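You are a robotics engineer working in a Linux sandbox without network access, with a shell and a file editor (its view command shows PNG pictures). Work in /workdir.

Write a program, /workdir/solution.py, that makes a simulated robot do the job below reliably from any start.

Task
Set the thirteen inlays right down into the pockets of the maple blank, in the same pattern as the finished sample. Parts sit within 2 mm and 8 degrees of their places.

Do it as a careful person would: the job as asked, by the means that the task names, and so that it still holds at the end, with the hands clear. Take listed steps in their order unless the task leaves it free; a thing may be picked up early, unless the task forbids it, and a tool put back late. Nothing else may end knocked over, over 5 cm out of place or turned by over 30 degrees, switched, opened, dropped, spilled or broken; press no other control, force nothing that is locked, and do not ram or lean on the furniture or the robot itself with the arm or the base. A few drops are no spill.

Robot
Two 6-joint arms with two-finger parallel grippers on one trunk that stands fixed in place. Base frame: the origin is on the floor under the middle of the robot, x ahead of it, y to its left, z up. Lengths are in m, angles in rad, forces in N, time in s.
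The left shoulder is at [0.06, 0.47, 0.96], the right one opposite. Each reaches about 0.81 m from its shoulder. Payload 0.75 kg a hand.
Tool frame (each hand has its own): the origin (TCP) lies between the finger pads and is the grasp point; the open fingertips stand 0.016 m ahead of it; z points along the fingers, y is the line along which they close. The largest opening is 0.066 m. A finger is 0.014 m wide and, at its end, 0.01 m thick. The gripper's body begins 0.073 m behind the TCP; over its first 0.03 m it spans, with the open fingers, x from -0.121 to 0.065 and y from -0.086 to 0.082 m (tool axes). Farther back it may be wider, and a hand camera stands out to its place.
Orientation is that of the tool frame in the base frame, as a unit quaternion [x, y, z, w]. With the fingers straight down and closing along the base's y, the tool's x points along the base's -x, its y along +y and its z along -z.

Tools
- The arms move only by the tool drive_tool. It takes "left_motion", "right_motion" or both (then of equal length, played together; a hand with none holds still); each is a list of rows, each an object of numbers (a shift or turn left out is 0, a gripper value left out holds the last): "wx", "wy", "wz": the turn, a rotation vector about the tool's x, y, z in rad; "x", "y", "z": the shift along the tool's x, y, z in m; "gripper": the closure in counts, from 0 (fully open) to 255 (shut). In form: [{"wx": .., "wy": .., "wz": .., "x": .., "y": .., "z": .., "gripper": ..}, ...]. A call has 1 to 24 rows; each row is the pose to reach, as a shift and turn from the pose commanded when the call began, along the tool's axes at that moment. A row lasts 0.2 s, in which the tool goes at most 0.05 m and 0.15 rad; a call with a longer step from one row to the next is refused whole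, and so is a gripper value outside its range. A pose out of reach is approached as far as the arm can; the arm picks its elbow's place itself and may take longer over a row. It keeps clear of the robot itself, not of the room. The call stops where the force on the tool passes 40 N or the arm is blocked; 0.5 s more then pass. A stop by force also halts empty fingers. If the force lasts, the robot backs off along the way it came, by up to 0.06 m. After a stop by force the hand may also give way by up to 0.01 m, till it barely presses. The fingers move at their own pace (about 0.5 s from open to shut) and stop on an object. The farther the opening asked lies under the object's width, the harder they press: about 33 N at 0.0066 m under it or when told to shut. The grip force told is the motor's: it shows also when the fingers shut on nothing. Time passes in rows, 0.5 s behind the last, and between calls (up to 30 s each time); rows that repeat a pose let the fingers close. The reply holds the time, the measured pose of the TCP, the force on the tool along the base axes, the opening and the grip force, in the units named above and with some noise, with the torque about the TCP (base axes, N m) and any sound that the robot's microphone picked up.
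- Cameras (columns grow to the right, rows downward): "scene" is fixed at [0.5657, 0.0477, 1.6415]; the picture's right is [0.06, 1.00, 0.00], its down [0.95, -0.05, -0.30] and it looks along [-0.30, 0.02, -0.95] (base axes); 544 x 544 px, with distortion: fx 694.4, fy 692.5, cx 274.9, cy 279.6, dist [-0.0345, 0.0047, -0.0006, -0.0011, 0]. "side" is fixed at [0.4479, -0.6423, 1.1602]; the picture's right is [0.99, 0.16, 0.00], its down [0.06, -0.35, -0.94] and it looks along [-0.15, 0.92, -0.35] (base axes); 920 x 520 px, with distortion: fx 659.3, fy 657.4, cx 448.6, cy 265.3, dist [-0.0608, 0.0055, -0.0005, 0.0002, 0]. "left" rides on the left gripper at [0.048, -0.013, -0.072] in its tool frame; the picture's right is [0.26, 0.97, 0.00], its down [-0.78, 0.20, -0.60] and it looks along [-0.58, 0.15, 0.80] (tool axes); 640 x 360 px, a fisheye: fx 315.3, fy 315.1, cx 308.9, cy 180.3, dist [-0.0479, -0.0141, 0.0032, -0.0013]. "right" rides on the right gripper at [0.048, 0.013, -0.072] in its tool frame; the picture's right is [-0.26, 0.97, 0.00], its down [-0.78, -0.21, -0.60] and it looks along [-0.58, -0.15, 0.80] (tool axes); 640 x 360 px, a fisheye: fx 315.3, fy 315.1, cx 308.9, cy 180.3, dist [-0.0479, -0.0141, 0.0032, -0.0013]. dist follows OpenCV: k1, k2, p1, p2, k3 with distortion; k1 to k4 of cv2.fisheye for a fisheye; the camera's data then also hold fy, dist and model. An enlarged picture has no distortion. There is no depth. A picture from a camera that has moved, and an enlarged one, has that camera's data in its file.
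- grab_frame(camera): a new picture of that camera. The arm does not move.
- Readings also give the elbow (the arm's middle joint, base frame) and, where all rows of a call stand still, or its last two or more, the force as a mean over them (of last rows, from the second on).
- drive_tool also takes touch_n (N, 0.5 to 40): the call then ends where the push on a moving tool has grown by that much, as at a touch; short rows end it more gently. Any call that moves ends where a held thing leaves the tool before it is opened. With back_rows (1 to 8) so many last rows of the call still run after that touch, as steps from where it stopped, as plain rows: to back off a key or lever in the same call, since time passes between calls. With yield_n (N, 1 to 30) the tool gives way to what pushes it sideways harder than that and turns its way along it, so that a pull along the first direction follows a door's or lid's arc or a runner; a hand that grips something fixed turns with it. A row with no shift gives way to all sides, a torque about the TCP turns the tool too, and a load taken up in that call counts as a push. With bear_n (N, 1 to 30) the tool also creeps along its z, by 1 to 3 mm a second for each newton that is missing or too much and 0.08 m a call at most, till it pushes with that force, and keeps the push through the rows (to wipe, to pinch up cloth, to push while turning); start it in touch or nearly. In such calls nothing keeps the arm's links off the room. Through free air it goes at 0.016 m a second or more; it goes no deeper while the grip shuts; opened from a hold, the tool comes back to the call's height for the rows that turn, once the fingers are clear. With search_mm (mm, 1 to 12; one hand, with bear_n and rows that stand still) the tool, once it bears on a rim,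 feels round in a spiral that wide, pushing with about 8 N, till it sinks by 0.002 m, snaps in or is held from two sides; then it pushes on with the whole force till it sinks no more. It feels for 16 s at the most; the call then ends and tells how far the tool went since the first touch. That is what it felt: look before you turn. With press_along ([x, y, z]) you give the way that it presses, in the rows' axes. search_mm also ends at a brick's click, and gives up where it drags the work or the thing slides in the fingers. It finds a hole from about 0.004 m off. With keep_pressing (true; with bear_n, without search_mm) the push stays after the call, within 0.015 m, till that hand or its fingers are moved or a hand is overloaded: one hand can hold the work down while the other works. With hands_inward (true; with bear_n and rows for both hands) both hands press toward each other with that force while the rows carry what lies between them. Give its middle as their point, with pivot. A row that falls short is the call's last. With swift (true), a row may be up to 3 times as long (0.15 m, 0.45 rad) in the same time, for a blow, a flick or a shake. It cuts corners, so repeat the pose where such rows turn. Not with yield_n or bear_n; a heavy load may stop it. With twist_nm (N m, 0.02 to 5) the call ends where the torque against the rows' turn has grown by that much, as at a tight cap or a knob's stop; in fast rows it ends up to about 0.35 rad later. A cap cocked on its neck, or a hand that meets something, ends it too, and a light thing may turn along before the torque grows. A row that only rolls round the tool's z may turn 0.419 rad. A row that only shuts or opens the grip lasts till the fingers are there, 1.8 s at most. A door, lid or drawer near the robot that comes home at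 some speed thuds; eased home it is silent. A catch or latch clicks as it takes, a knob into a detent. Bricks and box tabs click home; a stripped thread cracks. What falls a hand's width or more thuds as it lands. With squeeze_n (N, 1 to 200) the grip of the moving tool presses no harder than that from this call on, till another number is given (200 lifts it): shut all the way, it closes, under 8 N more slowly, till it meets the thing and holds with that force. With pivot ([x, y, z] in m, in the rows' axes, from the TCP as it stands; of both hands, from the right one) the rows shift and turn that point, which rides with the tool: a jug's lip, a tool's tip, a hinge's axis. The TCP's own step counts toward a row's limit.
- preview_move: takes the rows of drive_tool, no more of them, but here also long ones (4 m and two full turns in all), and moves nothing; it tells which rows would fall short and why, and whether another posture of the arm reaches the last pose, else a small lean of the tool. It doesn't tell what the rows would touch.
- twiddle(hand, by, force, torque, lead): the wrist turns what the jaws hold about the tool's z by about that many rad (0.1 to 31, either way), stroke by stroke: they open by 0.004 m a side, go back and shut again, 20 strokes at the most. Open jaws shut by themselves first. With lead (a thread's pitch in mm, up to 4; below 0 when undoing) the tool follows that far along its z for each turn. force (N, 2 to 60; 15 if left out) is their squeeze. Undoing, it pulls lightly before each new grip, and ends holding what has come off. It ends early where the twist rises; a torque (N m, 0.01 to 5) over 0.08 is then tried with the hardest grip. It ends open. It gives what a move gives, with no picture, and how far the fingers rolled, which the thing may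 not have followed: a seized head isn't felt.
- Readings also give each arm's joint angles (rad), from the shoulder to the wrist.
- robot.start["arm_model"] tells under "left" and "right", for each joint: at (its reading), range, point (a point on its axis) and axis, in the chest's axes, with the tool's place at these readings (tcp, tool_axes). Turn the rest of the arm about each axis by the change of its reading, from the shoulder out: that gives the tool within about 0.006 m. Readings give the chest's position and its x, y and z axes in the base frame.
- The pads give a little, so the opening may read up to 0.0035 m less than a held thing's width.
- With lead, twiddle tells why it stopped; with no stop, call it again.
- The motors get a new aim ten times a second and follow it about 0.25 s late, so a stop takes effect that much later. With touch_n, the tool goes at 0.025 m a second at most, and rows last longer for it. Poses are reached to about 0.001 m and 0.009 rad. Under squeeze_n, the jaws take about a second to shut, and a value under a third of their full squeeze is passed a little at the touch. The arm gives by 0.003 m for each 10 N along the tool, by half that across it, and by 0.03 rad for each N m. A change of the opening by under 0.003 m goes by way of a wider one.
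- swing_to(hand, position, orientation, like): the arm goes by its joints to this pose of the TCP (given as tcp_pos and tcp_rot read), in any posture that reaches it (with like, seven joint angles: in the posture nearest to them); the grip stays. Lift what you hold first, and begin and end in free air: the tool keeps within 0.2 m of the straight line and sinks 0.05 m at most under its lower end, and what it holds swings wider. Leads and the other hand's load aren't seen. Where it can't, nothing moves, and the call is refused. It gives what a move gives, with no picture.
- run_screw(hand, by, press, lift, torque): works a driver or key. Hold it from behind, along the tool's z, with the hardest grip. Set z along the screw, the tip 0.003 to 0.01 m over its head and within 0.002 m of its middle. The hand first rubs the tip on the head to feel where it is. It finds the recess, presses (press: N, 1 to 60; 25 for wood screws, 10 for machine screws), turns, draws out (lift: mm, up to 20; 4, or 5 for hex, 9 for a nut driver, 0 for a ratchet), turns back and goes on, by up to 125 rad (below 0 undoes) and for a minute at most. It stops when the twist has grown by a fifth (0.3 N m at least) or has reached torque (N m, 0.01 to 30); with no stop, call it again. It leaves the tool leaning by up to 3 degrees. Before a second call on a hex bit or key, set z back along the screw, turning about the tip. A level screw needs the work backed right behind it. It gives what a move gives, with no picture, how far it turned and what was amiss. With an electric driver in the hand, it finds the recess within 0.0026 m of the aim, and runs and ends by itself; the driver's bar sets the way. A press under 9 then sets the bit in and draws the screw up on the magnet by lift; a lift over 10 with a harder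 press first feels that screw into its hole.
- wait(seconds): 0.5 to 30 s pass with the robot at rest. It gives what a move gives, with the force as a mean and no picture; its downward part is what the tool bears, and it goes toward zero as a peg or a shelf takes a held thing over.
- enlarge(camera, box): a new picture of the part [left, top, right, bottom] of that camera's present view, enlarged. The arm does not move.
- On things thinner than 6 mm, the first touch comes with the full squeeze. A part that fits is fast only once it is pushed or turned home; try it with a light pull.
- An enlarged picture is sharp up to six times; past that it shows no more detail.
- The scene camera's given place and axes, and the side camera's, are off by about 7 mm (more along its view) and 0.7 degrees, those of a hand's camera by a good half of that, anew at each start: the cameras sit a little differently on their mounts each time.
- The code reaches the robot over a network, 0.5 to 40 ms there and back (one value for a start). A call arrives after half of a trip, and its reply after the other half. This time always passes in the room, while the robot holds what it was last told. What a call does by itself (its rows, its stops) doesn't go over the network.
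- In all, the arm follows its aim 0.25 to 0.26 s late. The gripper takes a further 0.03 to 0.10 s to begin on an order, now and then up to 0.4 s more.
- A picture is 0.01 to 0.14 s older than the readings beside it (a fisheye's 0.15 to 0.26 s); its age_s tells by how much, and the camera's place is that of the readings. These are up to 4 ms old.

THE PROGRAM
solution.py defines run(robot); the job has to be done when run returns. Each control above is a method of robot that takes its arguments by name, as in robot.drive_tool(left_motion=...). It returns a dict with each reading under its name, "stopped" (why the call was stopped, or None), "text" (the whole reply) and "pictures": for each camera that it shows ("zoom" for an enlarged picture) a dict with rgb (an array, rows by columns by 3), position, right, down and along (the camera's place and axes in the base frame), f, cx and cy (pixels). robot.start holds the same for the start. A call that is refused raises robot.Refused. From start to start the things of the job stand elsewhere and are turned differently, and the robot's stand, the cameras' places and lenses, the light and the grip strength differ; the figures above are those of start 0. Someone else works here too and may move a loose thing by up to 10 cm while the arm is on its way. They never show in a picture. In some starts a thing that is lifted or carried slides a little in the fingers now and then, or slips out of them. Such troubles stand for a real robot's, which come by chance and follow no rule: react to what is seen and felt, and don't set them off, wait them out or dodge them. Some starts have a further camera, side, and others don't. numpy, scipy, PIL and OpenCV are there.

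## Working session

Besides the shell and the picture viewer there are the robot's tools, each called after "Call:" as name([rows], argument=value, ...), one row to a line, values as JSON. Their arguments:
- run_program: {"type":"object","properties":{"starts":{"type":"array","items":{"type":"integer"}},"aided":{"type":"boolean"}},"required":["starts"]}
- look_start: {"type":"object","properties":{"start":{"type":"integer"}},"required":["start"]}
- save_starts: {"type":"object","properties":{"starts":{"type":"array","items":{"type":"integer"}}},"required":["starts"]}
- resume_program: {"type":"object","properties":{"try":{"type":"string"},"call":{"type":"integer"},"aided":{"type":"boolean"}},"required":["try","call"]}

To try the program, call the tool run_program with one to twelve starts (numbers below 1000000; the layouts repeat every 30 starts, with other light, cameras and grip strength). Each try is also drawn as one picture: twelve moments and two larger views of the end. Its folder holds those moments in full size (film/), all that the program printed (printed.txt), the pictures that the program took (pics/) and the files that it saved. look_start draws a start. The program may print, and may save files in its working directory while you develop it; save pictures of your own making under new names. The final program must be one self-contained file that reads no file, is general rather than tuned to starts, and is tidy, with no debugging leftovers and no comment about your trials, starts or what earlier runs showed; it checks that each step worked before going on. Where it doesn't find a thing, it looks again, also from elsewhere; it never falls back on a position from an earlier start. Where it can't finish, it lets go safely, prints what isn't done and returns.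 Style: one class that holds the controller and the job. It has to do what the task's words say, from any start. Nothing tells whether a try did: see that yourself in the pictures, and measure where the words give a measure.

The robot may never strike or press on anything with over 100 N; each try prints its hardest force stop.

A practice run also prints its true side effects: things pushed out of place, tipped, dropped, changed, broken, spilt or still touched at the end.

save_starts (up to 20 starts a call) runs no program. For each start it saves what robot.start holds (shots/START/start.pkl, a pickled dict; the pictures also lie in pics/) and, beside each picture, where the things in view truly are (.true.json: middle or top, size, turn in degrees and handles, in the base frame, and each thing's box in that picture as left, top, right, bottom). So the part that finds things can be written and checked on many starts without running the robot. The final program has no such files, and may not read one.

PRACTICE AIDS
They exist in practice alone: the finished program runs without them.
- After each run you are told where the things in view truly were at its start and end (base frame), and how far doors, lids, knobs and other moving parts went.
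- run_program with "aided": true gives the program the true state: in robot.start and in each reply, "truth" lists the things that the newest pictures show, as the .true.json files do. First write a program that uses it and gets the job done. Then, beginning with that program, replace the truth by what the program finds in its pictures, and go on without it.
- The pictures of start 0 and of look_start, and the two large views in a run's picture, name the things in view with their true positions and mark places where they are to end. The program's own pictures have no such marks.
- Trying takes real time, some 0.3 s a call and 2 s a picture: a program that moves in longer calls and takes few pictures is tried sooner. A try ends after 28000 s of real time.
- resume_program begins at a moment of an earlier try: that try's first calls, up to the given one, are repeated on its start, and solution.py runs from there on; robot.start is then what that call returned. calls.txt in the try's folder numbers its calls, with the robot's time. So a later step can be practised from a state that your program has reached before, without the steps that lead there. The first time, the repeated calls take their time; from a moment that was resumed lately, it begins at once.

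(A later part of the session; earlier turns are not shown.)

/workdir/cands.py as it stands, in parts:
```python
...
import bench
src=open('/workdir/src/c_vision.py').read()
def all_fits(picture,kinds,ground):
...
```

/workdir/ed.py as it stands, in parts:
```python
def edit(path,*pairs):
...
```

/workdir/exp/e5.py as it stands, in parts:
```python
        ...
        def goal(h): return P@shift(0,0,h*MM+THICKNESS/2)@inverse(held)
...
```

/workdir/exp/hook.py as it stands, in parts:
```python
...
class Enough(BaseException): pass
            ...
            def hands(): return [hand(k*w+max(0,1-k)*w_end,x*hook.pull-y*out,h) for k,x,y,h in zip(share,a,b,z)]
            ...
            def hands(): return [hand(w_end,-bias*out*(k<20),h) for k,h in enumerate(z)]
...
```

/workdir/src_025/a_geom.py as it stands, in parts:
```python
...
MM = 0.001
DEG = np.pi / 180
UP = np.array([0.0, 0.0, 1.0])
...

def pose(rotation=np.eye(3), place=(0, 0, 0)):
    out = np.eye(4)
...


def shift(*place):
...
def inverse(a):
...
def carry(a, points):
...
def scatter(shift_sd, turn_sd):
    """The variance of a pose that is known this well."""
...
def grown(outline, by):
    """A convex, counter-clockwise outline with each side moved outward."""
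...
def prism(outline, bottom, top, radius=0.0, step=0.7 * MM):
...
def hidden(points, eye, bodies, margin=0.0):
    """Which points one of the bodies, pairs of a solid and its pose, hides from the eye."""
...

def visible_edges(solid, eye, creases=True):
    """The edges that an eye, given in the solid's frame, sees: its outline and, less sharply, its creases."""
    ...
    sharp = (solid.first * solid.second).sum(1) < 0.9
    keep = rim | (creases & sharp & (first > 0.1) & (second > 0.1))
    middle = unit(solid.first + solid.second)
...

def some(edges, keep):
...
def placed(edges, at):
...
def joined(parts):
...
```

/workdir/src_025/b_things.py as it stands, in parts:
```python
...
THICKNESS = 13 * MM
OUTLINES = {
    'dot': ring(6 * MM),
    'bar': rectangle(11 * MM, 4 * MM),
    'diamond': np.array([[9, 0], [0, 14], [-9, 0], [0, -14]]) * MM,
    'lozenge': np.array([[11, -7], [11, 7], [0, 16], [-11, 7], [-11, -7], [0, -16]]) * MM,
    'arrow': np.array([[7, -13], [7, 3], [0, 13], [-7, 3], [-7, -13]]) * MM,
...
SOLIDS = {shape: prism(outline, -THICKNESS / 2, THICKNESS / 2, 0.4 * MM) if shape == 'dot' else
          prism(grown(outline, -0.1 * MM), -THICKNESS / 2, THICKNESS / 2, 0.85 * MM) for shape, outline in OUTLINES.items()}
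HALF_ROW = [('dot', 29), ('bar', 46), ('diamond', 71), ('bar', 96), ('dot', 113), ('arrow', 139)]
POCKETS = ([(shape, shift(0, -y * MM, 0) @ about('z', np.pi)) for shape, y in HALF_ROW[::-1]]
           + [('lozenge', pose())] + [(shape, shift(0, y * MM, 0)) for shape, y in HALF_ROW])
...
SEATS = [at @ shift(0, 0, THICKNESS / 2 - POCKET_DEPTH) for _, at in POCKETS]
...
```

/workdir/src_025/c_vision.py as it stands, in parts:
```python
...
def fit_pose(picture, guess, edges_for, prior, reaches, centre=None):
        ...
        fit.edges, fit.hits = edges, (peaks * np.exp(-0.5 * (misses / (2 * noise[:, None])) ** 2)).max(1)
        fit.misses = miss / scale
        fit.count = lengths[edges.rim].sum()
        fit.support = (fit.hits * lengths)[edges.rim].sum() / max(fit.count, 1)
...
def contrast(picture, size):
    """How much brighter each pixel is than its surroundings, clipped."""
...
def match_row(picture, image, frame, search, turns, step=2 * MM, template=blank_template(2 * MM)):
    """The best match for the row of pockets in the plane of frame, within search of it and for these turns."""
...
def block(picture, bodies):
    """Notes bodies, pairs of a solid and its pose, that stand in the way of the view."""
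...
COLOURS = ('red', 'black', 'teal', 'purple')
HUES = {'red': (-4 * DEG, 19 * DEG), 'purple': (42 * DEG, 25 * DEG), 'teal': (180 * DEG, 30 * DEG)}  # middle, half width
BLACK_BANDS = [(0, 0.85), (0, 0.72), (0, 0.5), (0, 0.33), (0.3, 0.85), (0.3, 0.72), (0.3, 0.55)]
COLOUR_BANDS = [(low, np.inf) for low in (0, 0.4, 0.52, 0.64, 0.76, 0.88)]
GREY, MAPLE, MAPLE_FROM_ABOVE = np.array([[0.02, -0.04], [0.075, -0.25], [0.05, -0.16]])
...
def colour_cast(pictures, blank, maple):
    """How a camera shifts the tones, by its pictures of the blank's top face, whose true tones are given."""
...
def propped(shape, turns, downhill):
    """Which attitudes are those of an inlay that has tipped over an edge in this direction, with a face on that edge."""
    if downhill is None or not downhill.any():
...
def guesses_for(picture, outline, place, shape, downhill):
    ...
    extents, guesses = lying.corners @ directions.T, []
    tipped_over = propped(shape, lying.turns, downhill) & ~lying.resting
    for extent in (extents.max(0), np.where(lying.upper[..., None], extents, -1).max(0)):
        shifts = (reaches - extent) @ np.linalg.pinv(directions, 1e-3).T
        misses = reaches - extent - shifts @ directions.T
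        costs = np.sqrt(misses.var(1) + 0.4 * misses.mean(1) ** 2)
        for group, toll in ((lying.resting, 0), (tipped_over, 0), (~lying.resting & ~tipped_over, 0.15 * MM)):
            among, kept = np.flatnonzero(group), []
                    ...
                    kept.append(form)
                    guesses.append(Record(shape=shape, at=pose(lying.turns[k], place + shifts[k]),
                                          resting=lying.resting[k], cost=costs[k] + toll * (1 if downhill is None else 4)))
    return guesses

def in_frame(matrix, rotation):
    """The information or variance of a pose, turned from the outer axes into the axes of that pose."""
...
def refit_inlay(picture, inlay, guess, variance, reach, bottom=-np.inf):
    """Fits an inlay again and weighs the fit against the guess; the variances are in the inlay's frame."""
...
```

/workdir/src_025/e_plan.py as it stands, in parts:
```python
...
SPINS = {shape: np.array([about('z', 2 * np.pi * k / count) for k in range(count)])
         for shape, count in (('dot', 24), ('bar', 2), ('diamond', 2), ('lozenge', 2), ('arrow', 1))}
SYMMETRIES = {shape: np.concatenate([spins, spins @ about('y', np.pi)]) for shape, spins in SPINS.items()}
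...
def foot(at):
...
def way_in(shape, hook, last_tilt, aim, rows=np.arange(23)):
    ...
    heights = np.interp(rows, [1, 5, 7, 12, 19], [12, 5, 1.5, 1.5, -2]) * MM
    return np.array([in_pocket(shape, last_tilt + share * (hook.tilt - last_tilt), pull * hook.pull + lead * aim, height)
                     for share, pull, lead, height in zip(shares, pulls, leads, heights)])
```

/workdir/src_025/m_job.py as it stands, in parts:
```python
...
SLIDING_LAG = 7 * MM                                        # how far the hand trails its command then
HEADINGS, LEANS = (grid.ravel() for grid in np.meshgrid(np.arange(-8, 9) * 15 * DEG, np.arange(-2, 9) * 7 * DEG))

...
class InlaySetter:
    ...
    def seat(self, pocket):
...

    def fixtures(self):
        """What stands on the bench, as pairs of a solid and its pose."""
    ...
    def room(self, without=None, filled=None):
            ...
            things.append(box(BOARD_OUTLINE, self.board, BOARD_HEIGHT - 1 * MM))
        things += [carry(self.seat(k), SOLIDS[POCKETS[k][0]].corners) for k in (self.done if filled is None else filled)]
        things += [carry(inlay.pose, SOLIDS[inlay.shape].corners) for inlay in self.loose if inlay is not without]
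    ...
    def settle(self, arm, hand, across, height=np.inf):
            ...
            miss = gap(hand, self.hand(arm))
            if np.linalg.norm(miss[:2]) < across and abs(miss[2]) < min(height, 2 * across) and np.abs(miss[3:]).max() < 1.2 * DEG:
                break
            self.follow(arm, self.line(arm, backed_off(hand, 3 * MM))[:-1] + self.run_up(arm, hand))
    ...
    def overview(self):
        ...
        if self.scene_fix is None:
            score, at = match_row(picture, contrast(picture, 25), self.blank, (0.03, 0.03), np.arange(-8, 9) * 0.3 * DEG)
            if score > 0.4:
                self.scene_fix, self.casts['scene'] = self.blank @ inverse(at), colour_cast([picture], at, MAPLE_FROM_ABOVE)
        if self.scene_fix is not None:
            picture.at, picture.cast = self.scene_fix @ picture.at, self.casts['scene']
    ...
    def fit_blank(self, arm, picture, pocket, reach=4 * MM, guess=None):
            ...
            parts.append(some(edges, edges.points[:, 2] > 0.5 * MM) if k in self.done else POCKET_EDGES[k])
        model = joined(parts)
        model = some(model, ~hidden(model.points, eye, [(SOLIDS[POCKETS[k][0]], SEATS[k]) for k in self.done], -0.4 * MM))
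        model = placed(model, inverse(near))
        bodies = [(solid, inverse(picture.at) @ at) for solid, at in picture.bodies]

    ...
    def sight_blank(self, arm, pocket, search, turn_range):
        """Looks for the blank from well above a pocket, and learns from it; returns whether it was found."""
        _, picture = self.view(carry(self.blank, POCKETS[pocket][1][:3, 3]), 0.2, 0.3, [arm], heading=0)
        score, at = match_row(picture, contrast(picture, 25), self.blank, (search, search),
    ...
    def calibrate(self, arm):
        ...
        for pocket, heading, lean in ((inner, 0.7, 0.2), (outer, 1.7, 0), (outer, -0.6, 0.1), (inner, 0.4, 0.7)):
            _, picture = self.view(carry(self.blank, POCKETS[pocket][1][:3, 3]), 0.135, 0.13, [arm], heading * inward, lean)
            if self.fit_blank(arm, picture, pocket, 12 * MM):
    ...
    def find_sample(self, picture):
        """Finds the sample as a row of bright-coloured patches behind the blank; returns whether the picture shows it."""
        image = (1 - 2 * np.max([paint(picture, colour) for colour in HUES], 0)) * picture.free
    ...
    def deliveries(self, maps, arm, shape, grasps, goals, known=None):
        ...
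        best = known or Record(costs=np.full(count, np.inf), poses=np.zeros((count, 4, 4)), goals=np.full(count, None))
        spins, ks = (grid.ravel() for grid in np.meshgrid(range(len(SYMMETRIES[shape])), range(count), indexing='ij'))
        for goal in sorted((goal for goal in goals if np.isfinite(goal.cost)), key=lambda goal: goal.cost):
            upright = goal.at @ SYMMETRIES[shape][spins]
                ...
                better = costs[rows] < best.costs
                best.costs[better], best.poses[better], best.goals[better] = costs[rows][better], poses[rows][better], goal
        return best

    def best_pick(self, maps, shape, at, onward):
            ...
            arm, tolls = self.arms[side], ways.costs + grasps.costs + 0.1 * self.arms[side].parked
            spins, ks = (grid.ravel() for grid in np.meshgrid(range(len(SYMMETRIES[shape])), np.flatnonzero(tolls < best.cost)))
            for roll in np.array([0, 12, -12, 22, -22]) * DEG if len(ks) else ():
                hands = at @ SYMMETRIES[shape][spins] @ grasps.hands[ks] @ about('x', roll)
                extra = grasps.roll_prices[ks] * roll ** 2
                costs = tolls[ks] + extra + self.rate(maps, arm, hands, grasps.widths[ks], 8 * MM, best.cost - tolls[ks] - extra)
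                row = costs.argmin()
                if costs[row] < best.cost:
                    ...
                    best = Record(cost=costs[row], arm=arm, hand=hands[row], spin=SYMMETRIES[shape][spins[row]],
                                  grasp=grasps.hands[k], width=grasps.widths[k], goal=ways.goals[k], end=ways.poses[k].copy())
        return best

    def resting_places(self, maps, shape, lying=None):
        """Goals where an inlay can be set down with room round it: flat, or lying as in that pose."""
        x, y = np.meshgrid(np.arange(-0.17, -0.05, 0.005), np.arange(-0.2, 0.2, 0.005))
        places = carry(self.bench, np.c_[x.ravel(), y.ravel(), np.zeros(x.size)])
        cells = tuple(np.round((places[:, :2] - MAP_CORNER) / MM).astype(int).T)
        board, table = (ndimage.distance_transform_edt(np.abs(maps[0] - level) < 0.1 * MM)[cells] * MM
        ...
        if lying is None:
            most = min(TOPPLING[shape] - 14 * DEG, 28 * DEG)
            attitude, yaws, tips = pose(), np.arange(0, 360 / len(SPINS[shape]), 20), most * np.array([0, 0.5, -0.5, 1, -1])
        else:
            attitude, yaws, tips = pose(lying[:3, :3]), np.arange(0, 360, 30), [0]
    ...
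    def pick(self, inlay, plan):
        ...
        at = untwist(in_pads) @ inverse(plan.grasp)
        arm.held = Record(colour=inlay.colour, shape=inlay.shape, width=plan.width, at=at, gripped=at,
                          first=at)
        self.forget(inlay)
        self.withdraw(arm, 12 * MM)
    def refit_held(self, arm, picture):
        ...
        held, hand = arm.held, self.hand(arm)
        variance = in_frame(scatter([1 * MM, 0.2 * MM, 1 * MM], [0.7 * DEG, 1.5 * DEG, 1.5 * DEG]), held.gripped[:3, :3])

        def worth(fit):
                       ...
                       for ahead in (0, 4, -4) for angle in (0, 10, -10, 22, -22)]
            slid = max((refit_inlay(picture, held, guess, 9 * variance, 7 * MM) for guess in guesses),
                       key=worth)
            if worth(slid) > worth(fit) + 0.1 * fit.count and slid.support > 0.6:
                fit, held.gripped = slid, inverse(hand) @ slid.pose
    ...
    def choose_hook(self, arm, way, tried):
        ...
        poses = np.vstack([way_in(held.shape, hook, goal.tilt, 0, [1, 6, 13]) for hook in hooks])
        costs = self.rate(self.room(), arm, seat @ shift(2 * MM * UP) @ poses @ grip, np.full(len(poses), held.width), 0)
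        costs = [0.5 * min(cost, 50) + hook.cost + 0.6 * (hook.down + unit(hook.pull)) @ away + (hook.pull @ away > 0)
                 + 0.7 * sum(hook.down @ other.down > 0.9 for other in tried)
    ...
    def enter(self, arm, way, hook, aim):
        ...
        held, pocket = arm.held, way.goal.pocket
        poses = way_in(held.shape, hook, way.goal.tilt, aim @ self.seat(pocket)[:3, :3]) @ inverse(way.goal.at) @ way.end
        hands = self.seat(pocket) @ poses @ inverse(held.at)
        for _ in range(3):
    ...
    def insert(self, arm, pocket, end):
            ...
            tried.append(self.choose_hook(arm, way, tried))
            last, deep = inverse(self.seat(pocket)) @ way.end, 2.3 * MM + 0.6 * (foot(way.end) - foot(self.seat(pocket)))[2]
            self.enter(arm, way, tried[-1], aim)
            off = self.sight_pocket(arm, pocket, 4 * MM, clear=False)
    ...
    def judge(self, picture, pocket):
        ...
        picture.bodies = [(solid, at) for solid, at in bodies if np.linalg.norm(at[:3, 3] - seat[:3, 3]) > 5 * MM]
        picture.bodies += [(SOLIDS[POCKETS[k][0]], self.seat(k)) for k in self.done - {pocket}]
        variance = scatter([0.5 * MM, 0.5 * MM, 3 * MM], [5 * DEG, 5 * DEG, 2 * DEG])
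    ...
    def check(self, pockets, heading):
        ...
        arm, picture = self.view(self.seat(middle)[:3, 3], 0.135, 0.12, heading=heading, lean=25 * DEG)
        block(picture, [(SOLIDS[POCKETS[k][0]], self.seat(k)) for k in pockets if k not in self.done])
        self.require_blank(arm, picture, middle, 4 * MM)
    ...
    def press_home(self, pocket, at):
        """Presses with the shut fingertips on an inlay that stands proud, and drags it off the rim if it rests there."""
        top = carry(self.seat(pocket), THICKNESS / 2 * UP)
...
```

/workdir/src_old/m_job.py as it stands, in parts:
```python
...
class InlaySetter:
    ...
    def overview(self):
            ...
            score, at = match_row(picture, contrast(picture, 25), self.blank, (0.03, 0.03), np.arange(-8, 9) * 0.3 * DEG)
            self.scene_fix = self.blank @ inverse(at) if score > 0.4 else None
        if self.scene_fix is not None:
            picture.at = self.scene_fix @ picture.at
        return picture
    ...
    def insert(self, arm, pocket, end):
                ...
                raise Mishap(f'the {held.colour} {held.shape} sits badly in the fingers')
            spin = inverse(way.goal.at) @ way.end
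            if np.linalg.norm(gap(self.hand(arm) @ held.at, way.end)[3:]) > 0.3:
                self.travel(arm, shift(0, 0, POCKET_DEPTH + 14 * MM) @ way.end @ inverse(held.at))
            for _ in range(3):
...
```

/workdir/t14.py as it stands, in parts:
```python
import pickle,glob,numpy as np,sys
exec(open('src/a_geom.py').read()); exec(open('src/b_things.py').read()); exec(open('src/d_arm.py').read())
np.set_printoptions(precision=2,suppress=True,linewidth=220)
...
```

```bash
cd /workdir && cat > /tmp/e.py <<'EOF'
from ed import edit
edit('src/a_geom.py',
"def visible_edges(solid, eye, creases=True):","def visible_edges(solid, eye):",
"keep = rim | (creases & sharp & (first > 0.1)","keep = rim | (sharp & (first > 0.1)",
"def pose(rotation=np.eye(3)", '''def pairings(first, second):
    """Each of the first values with each of the second, as two flat arrays; the first changes the faster."""
    return [grid.ravel() for grid in np.meshgrid(first, second)]


def pose(rotation=np.eye(3)''')
edit('src/b_things.py',
"""          prism(grown(outline, -0.1 * MM), -THICKNESS / 2, THICKNESS / 2, 0.85 * MM) for shape, outline in OUTLINES.items()}""",
"""          prism(grown(outline, -0.1 * MM), -THICKNESS / 2, THICKNESS / 2, 0.85 * MM)
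          for shape, outline in OUTLINES.items()}""")
edit('src/c_vision.py',
"""HUES = {'red': (-4 * DEG, 19 * DEG), 'purple': (42 * DEG, 25 * DEG), 'teal': (180 * DEG, 30 * DEG)}  # middle, half width
""","""# The middle and the half width of each hue, and the levels of brightness at which patches are sought.
HUES = {'red': (-4 * DEG, 19 * DEG), 'purple': (42 * DEG, 25 * DEG), 'teal': (180 * DEG, 30 * DEG)}
""",
'''"""Which attitudes are those of an inlay that has tipped over an edge in this direction, with a face on that edge."""''',
'''"""In which attitudes an inlay has tipped over an edge in this direction, and has a face on that edge."""''',
"""                    guesses.append(Record(shape=shape, at=pose(lying.turns[k], place + shifts[k]),
                                          resting=lying.resting[k], cost=costs[k] + toll * (1 if downhill is None else 4)))
""","""                    guesses.append(Record(shape=shape, at=pose(lying.turns[k], place + shifts[k]),
                                          resting=lying.resting[k], cost=costs[k] + toll))
""",
"""(~lying.resting & ~tipped_over, 0.15 * MM)):""","""(~lying.resting & ~tipped_over, odd_toll)):""",
"""    tipped_over = propped(shape, lying.turns, downhill) & ~lying.resting
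""","""    tipped_over = propped(shape, lying.turns, downhill) & ~lying.resting
    odd_toll = 0.15 * MM if downhill is None else 0.6 * MM
""",
"        fit.misses = miss / scale\n","")
edit('src/e_plan.py',
"""    return np.array([in_pocket(shape, last_tilt + share * (hook.tilt - last_tilt), pull * hook.pull + lead * aim, height)
                     for share, pull, lead, height in zip(shares, pulls, leads, heights)])""",
"""    tilts = last_tilt + np.outer(shares, hook.tilt - last_tilt)
    return np.array([in_pocket(shape, tilt, pull * hook.pull + lead * aim, height)
                     for tilt, pull, lead, height in zip(tilts, pulls, leads, heights)])""")
edit('src/m_job.py',
"HEADINGS, LEANS = (grid.ravel() for grid in np.meshgrid(np.arange(-8, 9) * 15 * DEG, np.arange(-2, 9) * 7 * DEG))",
"HEADINGS, LEANS = pairings(np.arange(-8, 9) * 15 * DEG, np.arange(-2, 9) * 7 * DEG)",
"""    def fixtures(self):""",'''    def mouth(self, pocket):
        return carry(self.blank, POCKETS[pocket][1][:3, 3])

    def seated(self, pockets):
        """Inlays set in these pockets, as pairs of a solid and its pose."""
        return [(SOLIDS[POCKETS[k][0]], self.seat(k)) for k in pockets]

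    def fixtures(self):''',
"things += [carry(self.seat(k), SOLIDS[POCKETS[k][0]].corners) for k in (self.done if filled is None else filled)]",
"things += [carry(at, solid.corners) for solid, at in self.seated(self.done if filled is None else filled)]",
"""            if np.linalg.norm(miss[:2]) < across and abs(miss[2]) < min(height, 2 * across) and np.abs(miss[3:]).max() < 1.2 * DEG:
""","""            if (np.linalg.norm(miss[:2]) < across and abs(miss[2]) < min(height, 2 * across)
                    and np.abs(miss[3:]).max() < 1.2 * DEG):
""",
"""            score, at = match_row(picture, contrast(picture, 25), self.blank, (0.03, 0.03), np.arange(-8, 9) * 0.3 * DEG)
""","""            turns = np.arange(-8, 9) * 0.3 * DEG
            score, at = match_row(picture, contrast(picture, 25), self.blank, (0.03, 0.03), turns)
""",
"""                self.scene_fix, self.casts['scene'] = self.blank @ inverse(at), colour_cast([picture], at, MAPLE_FROM_ABOVE)
""","""                self.scene_fix = self.blank @ inverse(at)
                self.casts['scene'] = colour_cast([picture], at, MAPLE_FROM_ABOVE)
""",
"""        model = joined(parts)
        model = some(model, ~hidden(model.points, eye, [(SOLIDS[POCKETS[k][0]], SEATS[k]) for k in self.done], -0.4 * MM))
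        model = placed(model, inverse(near))
""","""        model, inlays = joined(parts), [(SOLIDS[POCKETS[k][0]], SEATS[k]) for k in self.done]
        model = placed(some(model, ~hidden(model.points, eye, inlays, -0.4 * MM)), inverse(near))
""",
"self.view(carry(self.blank, POCKETS[pocket][1][:3, 3]), 0.135, 0.13,","self.view(self.mouth(pocket), 0.135, 0.13,",
"self.view(carry(self.blank, POCKETS[pocket][1][:3, 3]), 0.2, 0.3,","self.view(self.mouth(pocket), 0.2, 0.3,",
'"""Finds the sample as a row of bright-coloured patches behind the blank; returns whether the picture shows it."""',
'"""Finds the sample as a row of brightly coloured patches behind the blank; returns whether it is seen."""',
"""        spins, ks = (grid.ravel() for grid in np.meshgrid(range(len(SYMMETRIES[shape])), range(count), indexing='ij'))
""","""        ks, spins = pairings(range(count), range(len(SYMMETRIES[shape])))
""",
"""                best.costs[better], best.poses[better], best.goals[better] = costs[rows][better], poses[rows][better], goal
""","""                best.costs[better], best.poses[better] = costs[rows][better], poses[rows][better]
                best.goals[better] = goal
""",
"""            spins, ks = (grid.ravel() for grid in np.meshgrid(range(len(SYMMETRIES[shape])), np.flatnonzero(tolls < best.cost)))
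""","""            spins, ks = pairings(range(len(SYMMETRIES[shape])), np.flatnonzero(tolls < best.cost))
""",
"""                extra = grasps.roll_prices[ks] * roll ** 2
                costs = tolls[ks] + extra + self.rate(maps, arm, hands, grasps.widths[ks], 8 * MM, best.cost - tolls[ks] - extra)
""","""                costs = tolls[ks] + grasps.roll_prices[ks] * roll ** 2
                costs += self.rate(maps, arm, hands, grasps.widths[ks], 8 * MM, best.cost - costs)
""",
"""                                  grasp=grasps.hands[k], width=grasps.widths[k], goal=ways.goals[k], end=ways.poses[k].copy())
""","""                                  grasp=grasps.hands[k], width=grasps.widths[k], goal=ways.goals[k],
                                  end=ways.poses[k].copy())
""",
"""        x, y = np.meshgrid(np.arange(-0.17, -0.05, 0.005), np.arange(-0.2, 0.2, 0.005))
        places = carry(self.bench, np.c_[x.ravel(), y.ravel(), np.zeros(x.size)])
""","""        x, y = pairings(np.arange(-0.17, -0.05, 0.005), np.arange(-0.2, 0.2, 0.005))
        places = carry(self.bench, np.c_[x, y, np.zeros(len(x))])
""",
"""            most = min(TOPPLING[shape] - 14 * DEG, 28 * DEG)
            attitude, yaws, tips = pose(), np.arange(0, 360 / len(SPINS[shape]), 20), most * np.array([0, 0.5, -0.5, 1, -1])
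""","""            tips = min(TOPPLING[shape] - 14 * DEG, 28 * DEG) * np.array([0, 0.5, -0.5, 1, -1])
            attitude, yaws = pose(), np.arange(0, 360 / len(SPINS[shape]), 20)
""",
"""        variance = in_frame(scatter([1 * MM, 0.2 * MM, 1 * MM], [0.7 * DEG, 1.5 * DEG, 1.5 * DEG]), held.gripped[:3, :3])
""","""        variance = scatter([1 * MM, 0.2 * MM, 1 * MM], [0.7 * DEG, 1.5 * DEG, 1.5 * DEG])
        variance = in_frame(variance, held.gripped[:3, :3])
""",
"""            slid = max((refit_inlay(picture, held, guess, 9 * variance, 7 * MM) for guess in guesses),
                       key=worth)
""","""            slid = max((refit_inlay(picture, held, guess, 9 * variance, 7 * MM) for guess in guesses), key=worth)
""",
"""        arm.held = Record(colour=inlay.colour, shape=inlay.shape, width=plan.width, at=at, gripped=at,
                          first=at)
""","""        arm.held = Record(colour=inlay.colour, shape=inlay.shape, width=plan.width, at=at, gripped=at, first=at)
""",
"""        costs = self.rate(self.room(), arm, seat @ shift(2 * MM * UP) @ poses @ grip, np.full(len(poses), held.width), 0)
""","""        hands = seat @ shift(2 * MM * UP) @ poses @ grip
        costs = self.rate(self.room(), arm, hands, np.full(len(hands), held.width), 0)
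""",
"""        poses = way_in(held.shape, hook, way.goal.tilt, aim @ self.seat(pocket)[:3, :3]) @ inverse(way.goal.at) @ way.end
""","""        spin = inverse(way.goal.at) @ way.end
        poses = way_in(held.shape, hook, way.goal.tilt, aim @ self.seat(pocket)[:3, :3]) @ spin
""",
"""            last, deep = inverse(self.seat(pocket)) @ way.end, 2.3 * MM + 0.6 * (foot(way.end) - foot(self.seat(pocket)))[2]
""","""            last = inverse(self.seat(pocket)) @ way.end
            deep = 2.3 * MM + 0.6 * (foot(way.end) - foot(self.seat(pocket)))[2]
""",
'"""Presses with the shut fingertips on an inlay that stands proud, and drags it off the rim if it rests there."""',
'"""Presses with the shut fingertips on an inlay that stands proud; one on the rim is dragged off it."""',
"picture.bodies += [(SOLIDS[POCKETS[k][0]], self.seat(k)) for k in self.done - {pocket}]","picture.bodies += self.seated(self.done - {pocket})",
"block(picture, [(SOLIDS[POCKETS[k][0]], self.seat(k)) for k in pockets if k not in self.done])","block(picture, self.seated(set(pockets) - self.done))",
)
EOF
PYTHONPATH=. python3 /tmp/e.py; awk 'length>120 {print FILENAME":"FNR": "$0}' src/*.py; ./mk.sh; python3 -c "import solution" && python3 t12.py 5 17 && cp -r src /tmp/src_new && cp src_025/* src/ && python3 t12.py 5 17; cp /tmp/src_new/* src/; diff -rq src /tmp/src_new; tail -c 200 solution.py | cat -A | tail -8
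```

```text
5 0.550 26s ord 16s
17 0.502 26s ord 18s
5 0.550 25s ord 15s
17 0.502 26s ord 18s
    for k in range(len(POCKETS)) if k not in self.done]$
        print('Not set: ' + ', '.join(missing) if missing else 'All thirteen inlays are set.')$
$
$
def run(robot):$
    InlaySetter(robot).run()$
$
$
```

```bash
cd /workdir && cat > mk.sh <<'EOF'
#!/bin/bash
cd /workdir
printf '%s\n' "$(for f in src/*.py; do cat $f; echo; echo; done; [ -n "$1" ] && cat exp/devhead.py "$@")" > solution.py
EOF
./mk.sh && tail -c 80 solution.py | cat -A | tail -4 && wc solution.py && grep -n "#" solution.py | grep -v -- '-----' && grep -nE "open\(|pickle|print\(|truth" solution.py; rm -rf runs/025_*
```

```text
$
$
def run(robot):$
    InlaySetter(robot).run()$
  2083  13929 113405 solution.py
232:# What else is on the bench (a tray, a vice with a cue, things at the back): spans in x and y from the blank, and top.
462:# The middle and the half width of each hue, and the levels of brightness at which patches are sought.
675:SAG = np.array([0, 22, -8, 0, 15, 0]) / 1000            # where the joints rest, relative to their command
676:STICTION = np.array([4.2, 12, 7, 2.2, 2.5, 5.2]) / 1000  # how far they trail it while they move
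753:# The fingers as they look; their pads, which are what touches things, are blunter.
832:# The ways to pinch each shape from the side: the hand's heading in degrees, and a cost for pinching corners.
967:ZERO_SD = np.array([1.0, 0.3, 0.5, 2.2, 2.2, 2.0]) * DEG    # how far the joints' readings may be off
968:FLEX_SD = np.r_[np.full(3, 0.7 * MM), np.full(3, 0.4 * DEG)]  # what else is off, and changes with the posture
970:SLIDE = 0.4                                                 # how far the tips slide outward for each length pressed in
972:OUT_OF_TURN = 10                                            # the cost of filling a pocket before its turn
973:AWKWARD = 5                                                 # a plan that costs more is not tried twice as it is
974:BLANK_SLIDES = np.array([-32, -18, 0, 15]) * MM             # how far the blank may be slid from its place, across
975:SLIDING_LAG = 7 * MM                                        # how far the hand trails its command then
2057:        print(f'Looking again: {trouble}.')
2079:        print('Not set: ' + ', '.join(missing) if missing else 'All thirteen inlays are set.')
```

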